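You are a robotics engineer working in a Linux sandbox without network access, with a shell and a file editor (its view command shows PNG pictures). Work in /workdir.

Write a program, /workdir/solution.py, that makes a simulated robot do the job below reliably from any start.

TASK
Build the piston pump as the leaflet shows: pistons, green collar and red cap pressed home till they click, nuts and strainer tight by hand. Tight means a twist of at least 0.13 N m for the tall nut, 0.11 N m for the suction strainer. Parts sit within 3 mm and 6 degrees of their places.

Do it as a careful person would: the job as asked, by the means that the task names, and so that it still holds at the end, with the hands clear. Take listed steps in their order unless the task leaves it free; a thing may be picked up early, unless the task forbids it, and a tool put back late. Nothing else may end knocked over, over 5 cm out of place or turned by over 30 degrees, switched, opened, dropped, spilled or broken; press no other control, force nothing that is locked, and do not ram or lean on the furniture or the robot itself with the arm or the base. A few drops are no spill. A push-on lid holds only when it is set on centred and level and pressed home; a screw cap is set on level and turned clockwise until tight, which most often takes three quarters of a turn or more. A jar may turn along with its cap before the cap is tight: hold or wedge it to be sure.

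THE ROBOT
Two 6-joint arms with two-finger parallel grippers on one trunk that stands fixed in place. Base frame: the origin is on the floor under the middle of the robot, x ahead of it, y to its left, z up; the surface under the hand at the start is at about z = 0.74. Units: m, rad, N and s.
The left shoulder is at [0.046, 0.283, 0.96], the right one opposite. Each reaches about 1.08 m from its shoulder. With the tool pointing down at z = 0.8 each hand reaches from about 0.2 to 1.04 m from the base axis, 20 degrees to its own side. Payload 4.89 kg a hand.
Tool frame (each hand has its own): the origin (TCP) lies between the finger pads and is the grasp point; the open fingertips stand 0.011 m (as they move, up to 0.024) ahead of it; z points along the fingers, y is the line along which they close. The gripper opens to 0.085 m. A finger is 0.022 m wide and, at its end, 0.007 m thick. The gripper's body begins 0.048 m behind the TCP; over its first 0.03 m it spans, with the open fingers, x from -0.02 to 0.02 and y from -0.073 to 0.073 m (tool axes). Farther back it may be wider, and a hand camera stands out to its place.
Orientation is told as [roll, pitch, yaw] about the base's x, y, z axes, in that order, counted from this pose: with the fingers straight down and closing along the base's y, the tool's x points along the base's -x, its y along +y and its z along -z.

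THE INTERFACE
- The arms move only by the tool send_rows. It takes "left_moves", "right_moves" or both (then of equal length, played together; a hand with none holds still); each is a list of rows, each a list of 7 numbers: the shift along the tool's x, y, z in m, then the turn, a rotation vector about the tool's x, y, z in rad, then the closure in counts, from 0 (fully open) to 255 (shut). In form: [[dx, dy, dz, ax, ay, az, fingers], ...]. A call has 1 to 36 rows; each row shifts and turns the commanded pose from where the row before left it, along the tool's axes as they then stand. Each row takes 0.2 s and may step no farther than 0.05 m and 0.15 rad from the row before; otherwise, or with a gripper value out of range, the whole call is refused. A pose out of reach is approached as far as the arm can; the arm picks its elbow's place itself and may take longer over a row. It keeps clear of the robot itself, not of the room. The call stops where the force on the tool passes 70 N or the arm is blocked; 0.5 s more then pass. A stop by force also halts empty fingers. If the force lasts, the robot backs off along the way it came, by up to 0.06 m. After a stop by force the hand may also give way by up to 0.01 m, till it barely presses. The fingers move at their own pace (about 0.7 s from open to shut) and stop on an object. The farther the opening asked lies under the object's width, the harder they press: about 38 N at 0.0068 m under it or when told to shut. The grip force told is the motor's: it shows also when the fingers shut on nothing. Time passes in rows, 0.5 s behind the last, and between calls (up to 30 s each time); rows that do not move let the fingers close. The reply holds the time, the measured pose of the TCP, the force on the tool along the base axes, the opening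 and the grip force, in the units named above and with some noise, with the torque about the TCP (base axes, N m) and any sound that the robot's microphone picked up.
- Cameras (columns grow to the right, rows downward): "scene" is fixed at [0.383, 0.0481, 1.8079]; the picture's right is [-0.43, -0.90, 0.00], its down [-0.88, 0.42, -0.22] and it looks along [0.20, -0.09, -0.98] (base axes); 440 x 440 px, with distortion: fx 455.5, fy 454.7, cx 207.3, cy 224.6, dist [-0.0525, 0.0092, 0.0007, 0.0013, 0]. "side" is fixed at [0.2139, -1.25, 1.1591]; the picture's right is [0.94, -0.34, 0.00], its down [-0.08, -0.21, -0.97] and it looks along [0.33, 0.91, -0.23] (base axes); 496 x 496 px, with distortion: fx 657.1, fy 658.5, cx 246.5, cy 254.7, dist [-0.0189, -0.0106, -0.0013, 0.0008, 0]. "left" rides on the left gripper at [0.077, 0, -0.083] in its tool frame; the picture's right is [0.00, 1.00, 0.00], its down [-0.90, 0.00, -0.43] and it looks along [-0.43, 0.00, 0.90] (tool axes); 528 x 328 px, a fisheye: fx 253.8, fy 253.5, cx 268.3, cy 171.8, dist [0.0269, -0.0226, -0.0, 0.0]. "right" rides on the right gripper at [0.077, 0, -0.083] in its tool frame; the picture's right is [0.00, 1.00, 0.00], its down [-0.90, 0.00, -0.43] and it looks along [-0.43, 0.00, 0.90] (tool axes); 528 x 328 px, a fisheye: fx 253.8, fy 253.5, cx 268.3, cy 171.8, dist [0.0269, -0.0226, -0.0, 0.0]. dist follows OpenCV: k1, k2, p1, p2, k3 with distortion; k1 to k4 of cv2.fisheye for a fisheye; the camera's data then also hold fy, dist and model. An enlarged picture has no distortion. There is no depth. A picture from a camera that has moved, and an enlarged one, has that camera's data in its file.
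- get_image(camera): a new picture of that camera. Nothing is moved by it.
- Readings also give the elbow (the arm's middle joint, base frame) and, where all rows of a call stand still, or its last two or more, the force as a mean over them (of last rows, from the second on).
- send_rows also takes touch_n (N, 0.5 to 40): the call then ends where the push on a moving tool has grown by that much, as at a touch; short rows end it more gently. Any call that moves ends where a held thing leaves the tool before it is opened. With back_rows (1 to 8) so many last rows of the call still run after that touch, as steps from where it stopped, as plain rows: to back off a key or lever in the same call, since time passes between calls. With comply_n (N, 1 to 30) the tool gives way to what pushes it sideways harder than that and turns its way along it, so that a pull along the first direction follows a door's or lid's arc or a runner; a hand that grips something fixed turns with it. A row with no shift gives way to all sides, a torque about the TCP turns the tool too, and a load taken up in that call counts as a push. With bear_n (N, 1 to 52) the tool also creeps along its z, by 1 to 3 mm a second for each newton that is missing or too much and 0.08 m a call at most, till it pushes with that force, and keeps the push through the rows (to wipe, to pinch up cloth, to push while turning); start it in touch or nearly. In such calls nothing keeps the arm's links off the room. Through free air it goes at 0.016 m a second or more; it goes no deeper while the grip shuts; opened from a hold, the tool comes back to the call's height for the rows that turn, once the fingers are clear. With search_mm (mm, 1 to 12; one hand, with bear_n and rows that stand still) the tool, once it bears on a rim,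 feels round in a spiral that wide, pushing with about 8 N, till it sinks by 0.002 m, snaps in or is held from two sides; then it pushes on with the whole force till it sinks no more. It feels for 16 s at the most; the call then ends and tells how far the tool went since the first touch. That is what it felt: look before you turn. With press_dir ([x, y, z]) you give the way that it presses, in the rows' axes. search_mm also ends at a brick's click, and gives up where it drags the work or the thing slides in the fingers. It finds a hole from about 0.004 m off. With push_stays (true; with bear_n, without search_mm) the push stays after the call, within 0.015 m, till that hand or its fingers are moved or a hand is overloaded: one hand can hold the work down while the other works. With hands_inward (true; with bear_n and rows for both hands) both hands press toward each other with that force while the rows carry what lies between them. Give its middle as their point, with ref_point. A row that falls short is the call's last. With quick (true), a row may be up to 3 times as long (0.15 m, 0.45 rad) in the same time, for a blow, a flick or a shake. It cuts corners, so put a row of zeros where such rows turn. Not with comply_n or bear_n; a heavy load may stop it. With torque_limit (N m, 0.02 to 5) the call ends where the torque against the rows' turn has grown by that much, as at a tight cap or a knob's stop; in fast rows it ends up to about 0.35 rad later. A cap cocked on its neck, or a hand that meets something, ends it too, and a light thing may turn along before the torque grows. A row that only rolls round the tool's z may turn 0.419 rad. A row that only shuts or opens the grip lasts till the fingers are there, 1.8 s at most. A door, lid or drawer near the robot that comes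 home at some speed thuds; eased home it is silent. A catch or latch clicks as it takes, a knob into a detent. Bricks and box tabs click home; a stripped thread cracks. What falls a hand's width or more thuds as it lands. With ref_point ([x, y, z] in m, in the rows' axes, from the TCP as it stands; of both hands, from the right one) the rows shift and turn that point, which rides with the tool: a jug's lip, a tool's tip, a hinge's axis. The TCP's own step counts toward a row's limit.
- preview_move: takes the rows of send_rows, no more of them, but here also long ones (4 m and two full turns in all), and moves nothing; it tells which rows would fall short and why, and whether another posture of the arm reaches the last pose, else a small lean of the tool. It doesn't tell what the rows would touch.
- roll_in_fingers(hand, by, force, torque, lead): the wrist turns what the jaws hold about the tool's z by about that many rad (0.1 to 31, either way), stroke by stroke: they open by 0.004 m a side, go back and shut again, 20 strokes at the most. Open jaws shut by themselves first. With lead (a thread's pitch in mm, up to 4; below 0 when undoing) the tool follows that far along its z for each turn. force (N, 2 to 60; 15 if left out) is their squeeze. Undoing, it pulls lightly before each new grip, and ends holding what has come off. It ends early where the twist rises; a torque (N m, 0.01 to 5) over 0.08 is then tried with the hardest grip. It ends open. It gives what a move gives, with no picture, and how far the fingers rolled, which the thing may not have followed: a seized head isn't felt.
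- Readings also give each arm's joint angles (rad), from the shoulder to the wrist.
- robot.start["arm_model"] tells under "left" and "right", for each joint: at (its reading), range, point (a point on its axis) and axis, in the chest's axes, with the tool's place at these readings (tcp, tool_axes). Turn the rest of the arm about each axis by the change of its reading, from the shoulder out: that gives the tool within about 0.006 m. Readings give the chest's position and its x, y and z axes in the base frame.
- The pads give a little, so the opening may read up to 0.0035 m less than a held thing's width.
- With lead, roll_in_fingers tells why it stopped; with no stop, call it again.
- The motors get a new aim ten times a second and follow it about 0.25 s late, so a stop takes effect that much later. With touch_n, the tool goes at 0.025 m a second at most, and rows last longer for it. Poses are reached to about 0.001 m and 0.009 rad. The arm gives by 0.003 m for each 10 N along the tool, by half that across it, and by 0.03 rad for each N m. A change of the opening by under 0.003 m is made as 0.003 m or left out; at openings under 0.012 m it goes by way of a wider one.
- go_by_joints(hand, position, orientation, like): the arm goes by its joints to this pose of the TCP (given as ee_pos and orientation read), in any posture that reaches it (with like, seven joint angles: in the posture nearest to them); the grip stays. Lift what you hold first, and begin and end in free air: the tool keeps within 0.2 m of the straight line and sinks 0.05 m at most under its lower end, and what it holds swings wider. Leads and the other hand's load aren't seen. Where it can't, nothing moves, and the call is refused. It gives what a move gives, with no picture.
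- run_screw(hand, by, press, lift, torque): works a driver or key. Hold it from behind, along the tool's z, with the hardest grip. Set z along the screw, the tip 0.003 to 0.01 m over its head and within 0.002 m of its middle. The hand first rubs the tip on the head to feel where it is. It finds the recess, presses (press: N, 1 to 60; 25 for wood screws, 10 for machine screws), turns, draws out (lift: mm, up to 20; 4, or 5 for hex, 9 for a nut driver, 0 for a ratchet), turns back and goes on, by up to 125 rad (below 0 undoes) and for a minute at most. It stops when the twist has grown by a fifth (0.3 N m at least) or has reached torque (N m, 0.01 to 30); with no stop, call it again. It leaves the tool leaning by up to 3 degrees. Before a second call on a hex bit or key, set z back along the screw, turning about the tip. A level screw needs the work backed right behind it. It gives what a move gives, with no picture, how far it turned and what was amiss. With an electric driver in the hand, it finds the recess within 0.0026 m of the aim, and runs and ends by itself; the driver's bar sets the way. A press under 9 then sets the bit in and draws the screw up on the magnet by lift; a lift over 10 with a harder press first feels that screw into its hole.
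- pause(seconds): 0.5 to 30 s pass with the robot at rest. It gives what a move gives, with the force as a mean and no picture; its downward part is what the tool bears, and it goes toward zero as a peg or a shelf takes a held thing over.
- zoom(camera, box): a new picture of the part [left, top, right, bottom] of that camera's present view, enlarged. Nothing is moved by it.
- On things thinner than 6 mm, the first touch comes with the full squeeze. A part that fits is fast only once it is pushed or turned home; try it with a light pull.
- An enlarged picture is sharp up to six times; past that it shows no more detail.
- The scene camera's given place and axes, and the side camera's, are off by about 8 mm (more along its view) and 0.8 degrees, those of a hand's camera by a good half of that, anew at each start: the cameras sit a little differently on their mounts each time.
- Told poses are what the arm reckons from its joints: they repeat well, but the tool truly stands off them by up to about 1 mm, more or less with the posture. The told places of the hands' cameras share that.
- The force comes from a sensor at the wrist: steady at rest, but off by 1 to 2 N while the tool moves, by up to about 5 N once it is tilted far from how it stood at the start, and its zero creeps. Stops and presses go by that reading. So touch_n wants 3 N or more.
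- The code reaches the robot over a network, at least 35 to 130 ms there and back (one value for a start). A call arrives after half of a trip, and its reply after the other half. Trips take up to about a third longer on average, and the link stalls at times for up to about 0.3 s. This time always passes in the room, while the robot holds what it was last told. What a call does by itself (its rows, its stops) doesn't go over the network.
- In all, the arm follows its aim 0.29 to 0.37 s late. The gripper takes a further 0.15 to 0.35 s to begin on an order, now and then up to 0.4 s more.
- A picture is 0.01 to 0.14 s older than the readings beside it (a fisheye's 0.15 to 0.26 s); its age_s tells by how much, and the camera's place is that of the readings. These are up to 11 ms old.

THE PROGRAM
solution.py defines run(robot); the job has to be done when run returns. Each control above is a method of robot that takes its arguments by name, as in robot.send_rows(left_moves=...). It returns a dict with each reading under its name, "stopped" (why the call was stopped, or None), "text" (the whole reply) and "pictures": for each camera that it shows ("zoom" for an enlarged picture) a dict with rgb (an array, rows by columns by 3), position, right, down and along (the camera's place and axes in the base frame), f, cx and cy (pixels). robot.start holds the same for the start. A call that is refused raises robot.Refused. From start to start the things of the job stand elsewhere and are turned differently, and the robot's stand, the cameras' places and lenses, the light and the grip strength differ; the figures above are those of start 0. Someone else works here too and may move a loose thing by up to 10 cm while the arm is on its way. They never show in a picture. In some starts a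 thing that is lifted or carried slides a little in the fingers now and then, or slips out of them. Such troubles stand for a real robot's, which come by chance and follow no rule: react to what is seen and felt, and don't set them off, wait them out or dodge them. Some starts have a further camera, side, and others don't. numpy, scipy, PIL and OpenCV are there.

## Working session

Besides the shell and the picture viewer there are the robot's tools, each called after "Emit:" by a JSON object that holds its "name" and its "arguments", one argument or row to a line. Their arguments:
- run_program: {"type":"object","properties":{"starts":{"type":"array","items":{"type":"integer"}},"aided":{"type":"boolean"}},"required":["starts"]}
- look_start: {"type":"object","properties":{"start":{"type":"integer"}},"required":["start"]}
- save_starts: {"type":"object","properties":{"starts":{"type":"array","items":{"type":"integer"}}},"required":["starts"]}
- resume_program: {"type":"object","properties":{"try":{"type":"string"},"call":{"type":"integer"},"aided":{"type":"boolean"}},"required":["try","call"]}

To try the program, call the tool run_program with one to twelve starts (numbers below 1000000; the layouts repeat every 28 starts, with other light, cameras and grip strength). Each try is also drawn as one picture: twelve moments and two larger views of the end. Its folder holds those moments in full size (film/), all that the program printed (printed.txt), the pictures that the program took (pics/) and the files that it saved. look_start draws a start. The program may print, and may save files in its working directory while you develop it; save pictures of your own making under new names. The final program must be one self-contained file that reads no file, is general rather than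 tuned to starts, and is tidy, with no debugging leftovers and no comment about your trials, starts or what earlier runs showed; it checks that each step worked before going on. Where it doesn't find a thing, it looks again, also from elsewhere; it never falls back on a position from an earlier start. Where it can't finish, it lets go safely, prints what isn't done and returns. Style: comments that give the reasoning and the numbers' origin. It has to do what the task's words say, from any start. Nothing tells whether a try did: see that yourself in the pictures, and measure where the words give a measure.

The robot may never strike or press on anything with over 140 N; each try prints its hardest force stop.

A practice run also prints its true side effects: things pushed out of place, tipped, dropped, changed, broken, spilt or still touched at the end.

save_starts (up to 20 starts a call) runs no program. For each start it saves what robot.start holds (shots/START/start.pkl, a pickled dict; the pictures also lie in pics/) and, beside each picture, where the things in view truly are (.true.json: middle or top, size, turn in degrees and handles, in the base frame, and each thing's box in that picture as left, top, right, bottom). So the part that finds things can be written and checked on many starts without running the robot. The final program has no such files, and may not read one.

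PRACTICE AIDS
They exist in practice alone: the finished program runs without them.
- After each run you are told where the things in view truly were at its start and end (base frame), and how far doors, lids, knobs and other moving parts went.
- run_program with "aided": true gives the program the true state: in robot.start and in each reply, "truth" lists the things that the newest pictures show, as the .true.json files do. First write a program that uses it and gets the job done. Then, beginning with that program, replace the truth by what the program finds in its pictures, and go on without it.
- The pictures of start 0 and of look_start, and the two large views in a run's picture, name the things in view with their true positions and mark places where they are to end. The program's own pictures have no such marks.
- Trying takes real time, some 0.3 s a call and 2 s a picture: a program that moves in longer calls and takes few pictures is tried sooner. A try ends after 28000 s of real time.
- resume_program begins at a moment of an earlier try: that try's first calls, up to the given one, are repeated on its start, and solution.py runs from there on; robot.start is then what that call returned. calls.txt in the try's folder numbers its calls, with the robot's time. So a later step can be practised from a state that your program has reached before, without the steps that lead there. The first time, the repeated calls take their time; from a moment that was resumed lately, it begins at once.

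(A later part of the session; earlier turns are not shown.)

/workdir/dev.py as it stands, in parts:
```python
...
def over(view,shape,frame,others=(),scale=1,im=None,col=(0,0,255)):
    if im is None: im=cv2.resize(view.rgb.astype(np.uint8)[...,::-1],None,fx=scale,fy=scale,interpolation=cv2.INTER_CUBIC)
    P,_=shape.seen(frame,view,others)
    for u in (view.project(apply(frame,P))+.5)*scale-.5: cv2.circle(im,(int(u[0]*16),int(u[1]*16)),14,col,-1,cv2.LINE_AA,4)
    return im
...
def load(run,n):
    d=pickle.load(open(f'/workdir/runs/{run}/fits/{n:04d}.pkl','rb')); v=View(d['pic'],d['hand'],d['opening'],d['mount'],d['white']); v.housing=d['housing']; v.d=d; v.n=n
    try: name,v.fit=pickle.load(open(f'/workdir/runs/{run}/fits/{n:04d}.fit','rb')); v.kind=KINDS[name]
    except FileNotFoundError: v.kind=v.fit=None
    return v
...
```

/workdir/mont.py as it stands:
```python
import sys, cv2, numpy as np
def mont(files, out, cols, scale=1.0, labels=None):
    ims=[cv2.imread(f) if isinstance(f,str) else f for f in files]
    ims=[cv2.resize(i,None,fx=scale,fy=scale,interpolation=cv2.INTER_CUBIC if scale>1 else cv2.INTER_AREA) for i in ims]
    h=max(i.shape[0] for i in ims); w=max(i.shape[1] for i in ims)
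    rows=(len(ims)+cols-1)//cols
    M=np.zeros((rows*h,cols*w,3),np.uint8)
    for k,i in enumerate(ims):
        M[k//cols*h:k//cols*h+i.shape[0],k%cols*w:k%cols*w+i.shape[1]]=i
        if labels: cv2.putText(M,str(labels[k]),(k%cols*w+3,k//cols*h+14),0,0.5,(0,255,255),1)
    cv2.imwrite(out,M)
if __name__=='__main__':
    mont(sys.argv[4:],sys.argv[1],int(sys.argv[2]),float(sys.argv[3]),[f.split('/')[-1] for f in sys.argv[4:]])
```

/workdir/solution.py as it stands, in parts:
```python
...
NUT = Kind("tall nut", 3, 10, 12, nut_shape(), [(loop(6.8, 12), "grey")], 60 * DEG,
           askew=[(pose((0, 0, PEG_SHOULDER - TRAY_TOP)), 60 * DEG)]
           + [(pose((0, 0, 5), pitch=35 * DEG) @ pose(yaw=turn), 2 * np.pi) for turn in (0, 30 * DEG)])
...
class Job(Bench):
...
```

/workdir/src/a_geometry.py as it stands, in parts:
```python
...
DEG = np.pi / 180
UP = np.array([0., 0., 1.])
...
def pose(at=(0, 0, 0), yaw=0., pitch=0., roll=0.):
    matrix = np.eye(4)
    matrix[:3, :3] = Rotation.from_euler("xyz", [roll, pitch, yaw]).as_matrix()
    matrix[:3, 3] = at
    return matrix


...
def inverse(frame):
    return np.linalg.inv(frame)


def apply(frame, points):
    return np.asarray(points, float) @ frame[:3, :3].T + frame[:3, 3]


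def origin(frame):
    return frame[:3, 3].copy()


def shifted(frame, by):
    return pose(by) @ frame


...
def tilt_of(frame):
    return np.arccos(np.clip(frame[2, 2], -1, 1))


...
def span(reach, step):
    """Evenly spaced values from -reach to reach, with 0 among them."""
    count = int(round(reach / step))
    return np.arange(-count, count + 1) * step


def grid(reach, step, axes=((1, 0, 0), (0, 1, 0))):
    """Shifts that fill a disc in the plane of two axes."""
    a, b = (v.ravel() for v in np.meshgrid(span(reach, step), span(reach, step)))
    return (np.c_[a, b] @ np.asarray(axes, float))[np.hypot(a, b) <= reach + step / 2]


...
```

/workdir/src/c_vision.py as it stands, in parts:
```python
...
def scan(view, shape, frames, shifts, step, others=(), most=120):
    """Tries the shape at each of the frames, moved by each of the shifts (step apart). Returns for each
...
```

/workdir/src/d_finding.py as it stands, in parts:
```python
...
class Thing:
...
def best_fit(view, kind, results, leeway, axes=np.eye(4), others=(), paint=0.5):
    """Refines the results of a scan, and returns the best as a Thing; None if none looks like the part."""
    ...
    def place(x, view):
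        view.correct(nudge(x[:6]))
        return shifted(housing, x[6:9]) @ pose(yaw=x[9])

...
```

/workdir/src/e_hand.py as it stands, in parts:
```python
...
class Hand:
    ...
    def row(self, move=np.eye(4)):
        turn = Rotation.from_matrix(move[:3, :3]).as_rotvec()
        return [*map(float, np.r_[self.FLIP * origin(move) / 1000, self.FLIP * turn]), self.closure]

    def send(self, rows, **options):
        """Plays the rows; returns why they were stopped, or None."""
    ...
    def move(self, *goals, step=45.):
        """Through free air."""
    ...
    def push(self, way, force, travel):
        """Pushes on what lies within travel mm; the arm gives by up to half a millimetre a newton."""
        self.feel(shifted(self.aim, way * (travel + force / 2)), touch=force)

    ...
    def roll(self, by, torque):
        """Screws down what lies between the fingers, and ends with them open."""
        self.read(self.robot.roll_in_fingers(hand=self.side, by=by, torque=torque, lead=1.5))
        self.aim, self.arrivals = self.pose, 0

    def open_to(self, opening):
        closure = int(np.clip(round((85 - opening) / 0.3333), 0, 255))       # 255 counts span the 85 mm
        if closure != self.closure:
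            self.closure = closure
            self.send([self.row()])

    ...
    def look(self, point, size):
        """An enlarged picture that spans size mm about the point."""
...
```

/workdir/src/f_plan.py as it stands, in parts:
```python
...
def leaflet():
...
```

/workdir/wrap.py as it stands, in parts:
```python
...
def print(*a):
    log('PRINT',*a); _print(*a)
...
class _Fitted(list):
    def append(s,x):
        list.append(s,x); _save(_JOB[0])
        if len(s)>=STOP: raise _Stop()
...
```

```bash
cd /workdir && ls runs/018_start3/fits/*.jpg | tr '\n' ' ' | sed 's/runs.018_start3.fits.//g'; python3 mont.py v/a.png 4 0.75 runs/018_start3/fits/{0382,0395,0409,0424,0436,0447,0482,0497,0509,0521,0523,0300}.jpg
```

```text
0264.jpg 0268.jpg 0273.jpg 0286.jpg 0288.jpg 0291.jpg 0295.jpg 0300.jpg 0312.jpg 0314.jpg 0317.jpg 0321.jpg 0326.jpg 0338.jpg 0340.jpg 0343.jpg 0349.jpg 0354.jpg 0366.jpg 0368.jpg 0371.jpg 0377.jpg 0382.jpg 0395.jpg 0397.jpg 0400.jpg 0404.jpg 0409.jpg 0422.jpg 0424.jpg 0427.jpg 0431.jpg 0436.jpg 0445.jpg 0447.jpg 0450.jpg 0454.jpg 0459.jpg 0468.jpg 0470.jpg 0473.jpg 0477.jpg 0482.jpg 0495.jpg 0497.jpg 0500.jpg 0504.jpg 0509.jpg 0521.jpg 0523.jpg 
```

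View /workdir/v/a.png

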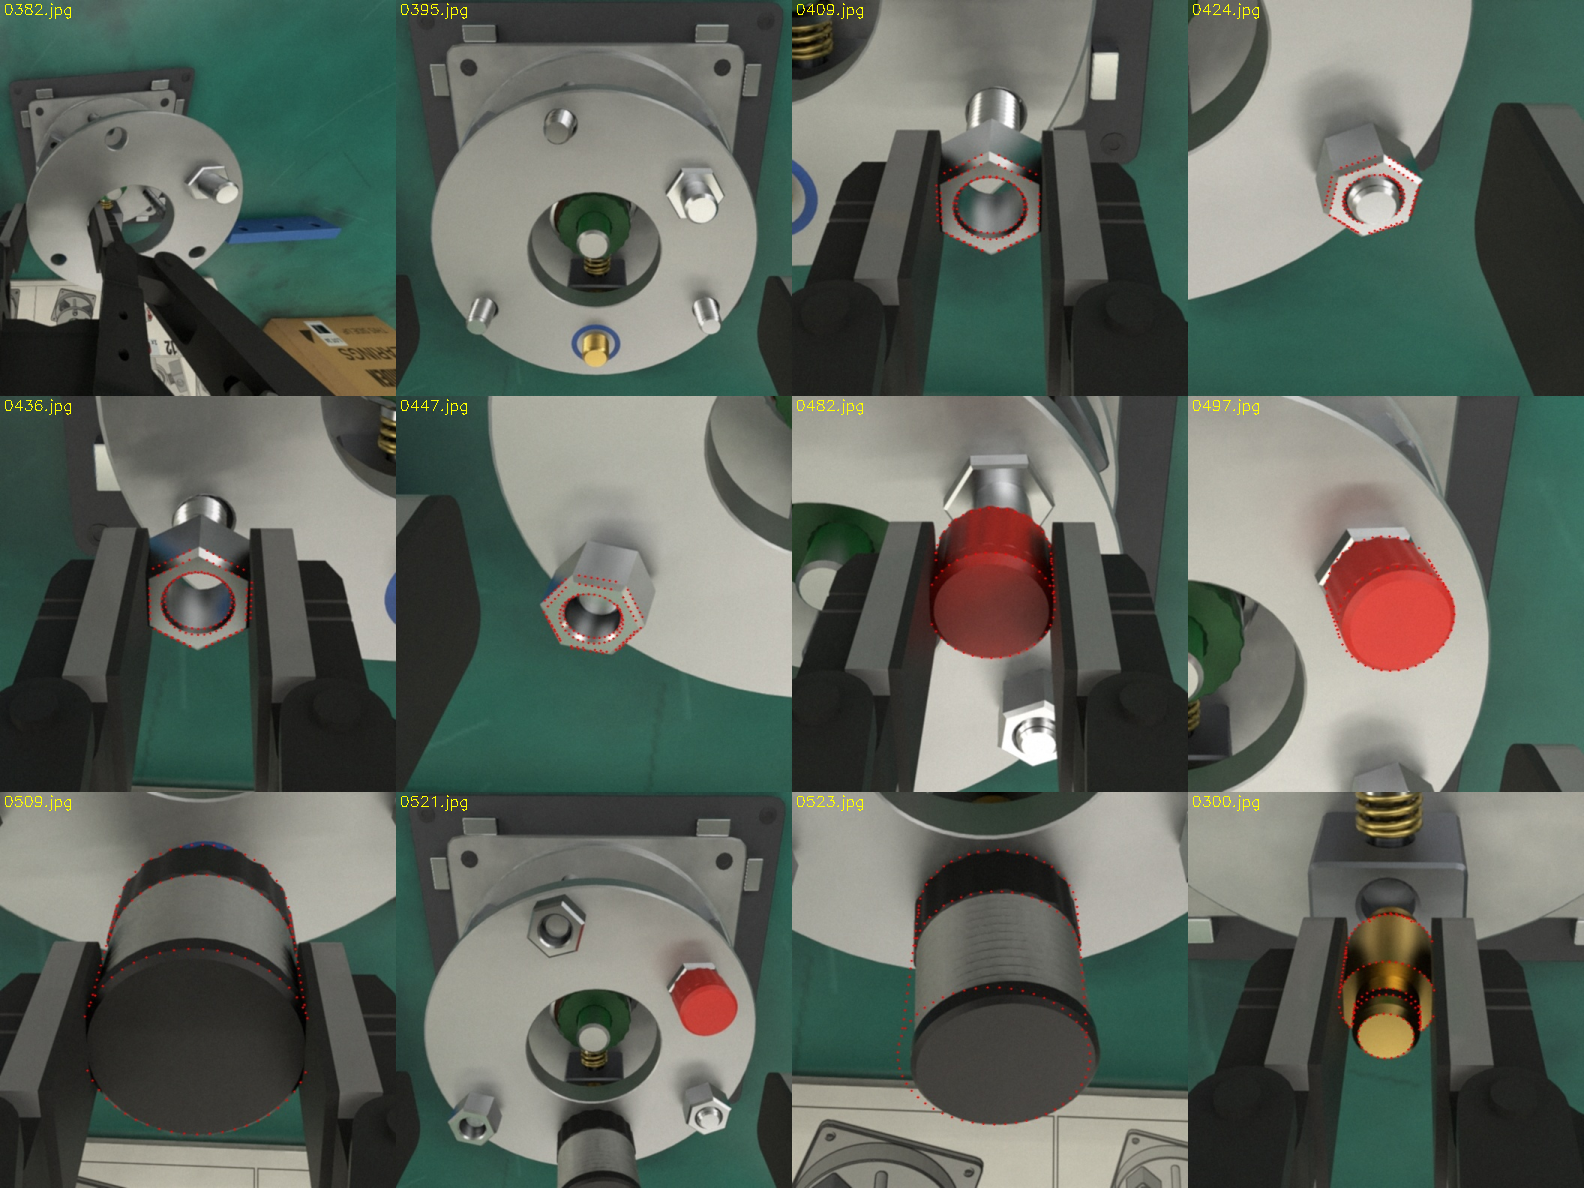

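```bash
cd /workdir && cat > t13.py <<'E'
from dev import *
ims=[]
for n,k in ((424,14),(447,15),(470,16),(523,18),(497,17)):
    v=load('018_start3',n); st=leaflet()[k]; kind=st.kind; place=v.housing@st.place
    fr=[place@pose(kind.middle,0,p,r)@pose(-kind.middle,t) for p in span(12*DEG,3*DEG) for r in span(12*DEG,3*DEG) for t in (np.arange(0,60,6)*DEG if kind is NUT else [0])]
    sh=np.vstack([grid(1.5,.5)+UP*z for z in range(-2,12)])
    t=best_fit(v,kind,scan(v,kind.shape,fr,sh,.5,most=60)[:6],[.5,.5,2,.1,.1,.1],paint=0)
    f=inverse(place)@t.frame
    print(n,kind.name,round(t.quality,2),origin(f),'axis',f[:3,2]/DEG,'tilt',tilt_of(f)/DEG)
    ims.append(over(v,kind.shape,t.frame))
mont(ims,'v/a.png',3,.9)
E
python3 t13.py; grep -E "^(414|439|462|514|515) " runs/018_start3/log.txt | cut -c150-900
```

```text
424 tall nut 0.74 [ 1.1   0.49 -2.23] axis [-0.83 -0.57 57.29] tilt 1.0113379701495582
447 tall nut 0.67 [ 0.16 -0.03  7.02] axis [-1.41  0.41 57.28] tilt 1.4668459678539396
470 tall nut 0.77 [-0.67 -0.02  7.81] axis [ 2.56  0.09 57.24] tilt 2.5669308502003725
523 suction strainer 0.6 [0.72 0.16 2.14] axis [-2.2   4.38 57.09] tilt 4.909580916636908
497 red cap 0.82 [0.15 0.88 3.12] axis [ 3.38  4.14 57.05] tilt 5.350072321593452
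q[0.05 0.07 0.  ] w26.0 f0.0 || fingers rolled: 17.977 / strokes: 7 EXTRA [('fingers rolled', 17.977), ('strokes', 7)]
q[ 0.   -0.11  0.  ] w26.5 f0.0 || fingers rolled: 11.065 / strokes: 8 / stopped: the twist at the wrist rose to the torque asked for EXTRA [('fingers rolled', 11.065), ('strokes', 8)]
1  -0.07  0.  ] w26.5 f0.1 || fingers rolled: 9.547 / strokes: 7 / stopped: the twist at the wrist rose to the torque asked for EXTRA [('fingers rolled', 9.547), ('strokes', 7)]
 Tq[-0.04 -0.09  0.01] w48.7 f0.1 || fingers rolled: 14.835 / strokes: 6 EXTRA [('fingers rolled', 14.835), ('strokes', 6)]
03 0.05 0.02] w49.6 f0.2 || fingers rolled: 5.288 / strokes: 4 / stopped: the twist at the wrist rose to the torque asked for EXTRA [('fingers rolled', 5.288), ('strokes', 4)]
```

View /workdir/v/a.png

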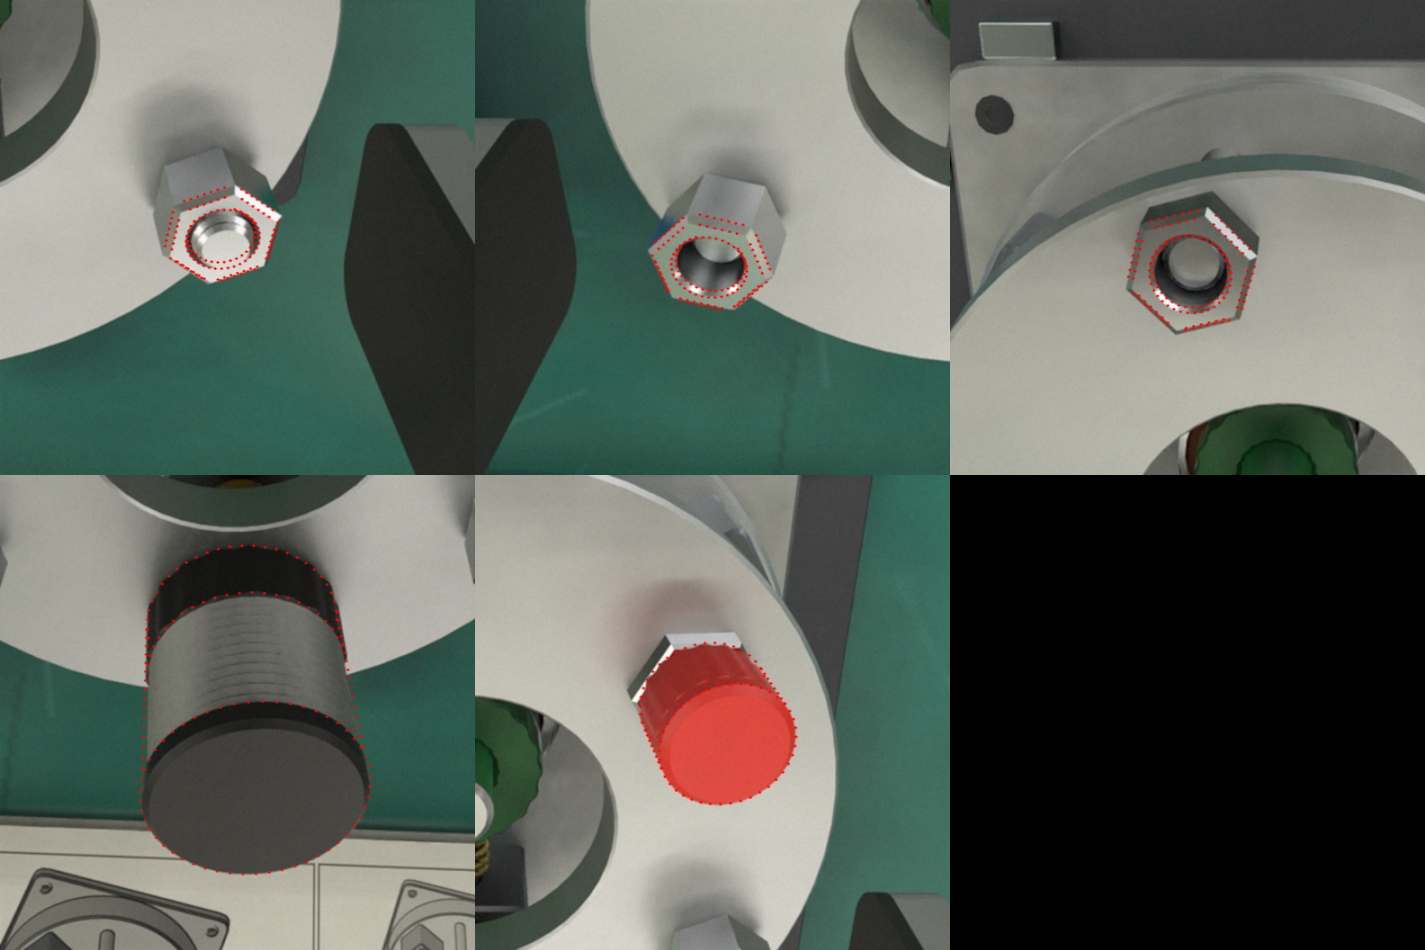

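```bash
cd /workdir && cat > x_nut.py <<'E'
def _spin(hand,angle,**o):
    n=int(np.ceil(abs(angle)/0.41)); st=pose(yaw=angle/n); hand.aim=hand.aim@pose(yaw=angle)
    return hand.send([hand.row(st)]*n,**o)
def _measure(self,hand,kind,held):
    view = hand.look(apply(hand.pose @ held, kind.middle), 62)
    hp=hand.pose
    shifts = np.vstack([grid(4, 0.7, ((1, 0, 0), (0, 0, 1))) + (0, y, 0) for y in span(1.4, 0.7)]) @ hp[:3, :3].T
    f=best_fit(view, kind, scan(view, kind.shape, [hp@held], shifts, 0.7), [2, 1, 2, 0, 0, 0.02], hp, paint=0)
    return inverse(hp)@f.frame
Job.measure=_measure
def _screw(self,hand,step):
    k=len(self.fitted)-14; w=17 if step.kind is NUT else 33.4
    if k==2:
        for _ in range(3):
            hand.roll(5.2,step.torque)
        return
    if k==1:
        _spin(hand,2.4); hand.push(-UP,3,1)
    else:
        hand.open_to(w+9); _spin(hand,2*np.pi/3); hand.open_to(w-3)
    for s in range(3):
        for q in range(3):
            _spin(hand,-80*DEG)
        hand.open_to(w+9); _spin(hand,240*DEG); hand.move(shifted(hand.aim,-UP*1.0)); hand.open_to(w-3)
    hand.open_to(w+9); _spin(hand,-2*np.pi/3)
Job.screw=_screw
E
./build.py 17 018_start3 14 +x_nut.py
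```

```text
resume 018_start3 call 397
```

Emit:
{"name": "resume_program", "arguments": {
  "try": "018_start3",
  "call": 397
}}

```text
start 3: the program ran to its end; ended at 944 s after 120 calls; force stops 0; side effects: none; picture: runs/019_start3/film.png
truly, at the start (base frame, m): main bearing middle [0.403, -0.112, 0.746], turned -72.0 degrees; camshaft middle [0.382, -0.312, 0.772], turned 37.0 degrees; cam bearing middle [0.522, 0.231, 0.747], turned 147.0 degrees; pump element middle [0.578, 0.064, 0.753], turned -146.0 degrees; transfer tube middle [0.475, -0.013, 0.755], turned -137.0 degrees; pump element middle [0.636, 0.002, 0.753], turned 161.0 degrees; transfer tube middle [0.338, -0.2, 0.755], turned -99.0 degrees; pump element middle [0.429, 0.189, 0.753], turned -153.0 degrees; transfer tube middle [0.372, -0.204, 0.755], turned 168.0 degrees; collector ring middle [0.661, -0.489, 0.755], turned -82.0 degrees; sprung piston middle [0.635, 0.166, 0.758], turned -90.0 degrees; tall nut middle [0.586, -0.325, 0.762], turned -55.0 degrees; sprung piston middle [0.635, 0.12, 0.758], turned -90.0 degrees; tall nut middle [0.523, -0.339, 0.762], turned -57.0 degrees; sprung piston middle [0.635, 0.074, 0.758], turned -90.0 degrees; tall nut middle [0.566, -0.368, 0.762], turned -93.0 degrees
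truly, at the end (base frame, m): main bearing middle [0.535, -0.115, 0.773], turned 7.0 degrees; camshaft middle [0.536, -0.117, 0.789], turned -81.0 degrees; cam bearing middle [0.536, -0.118, 0.788], turned 154.0 degrees; pump element middle [0.586, -0.115, 0.787], turned 168.0 degrees; transfer tube middle [0.579, -0.115, 0.808], turned 148.0 degrees; pump element middle [0.51, -0.159, 0.787], turned 56.0 degrees; transfer tube middle [0.513, -0.077, 0.808], turned -99.0 degrees; pump element middle [0.509, -0.071, 0.787], turned -47.0 degrees; transfer tube middle [0.513, -0.153, 0.808], turned 168.0 degrees; collector ring middle [0.536, -0.115, 0.829], turned -90.0 degrees; sprung piston middle [0.517, -0.146, 0.788], turned 150.0 degrees; tall nut middle [0.562, -0.163, 0.84], turned 78.0 degrees; sprung piston middle [0.517, -0.084, 0.788], turned 30.0 degrees; tall nut middle [0.563, -0.067, 0.839], turned -59.0 degrees; sprung piston middle [0.569, -0.115, 0.788], turned -90.0 degrees; tall nut middle [0.481, -0.127, 0.838], turned 127.0 degrees
fitted 17 calls 517 real 609
```

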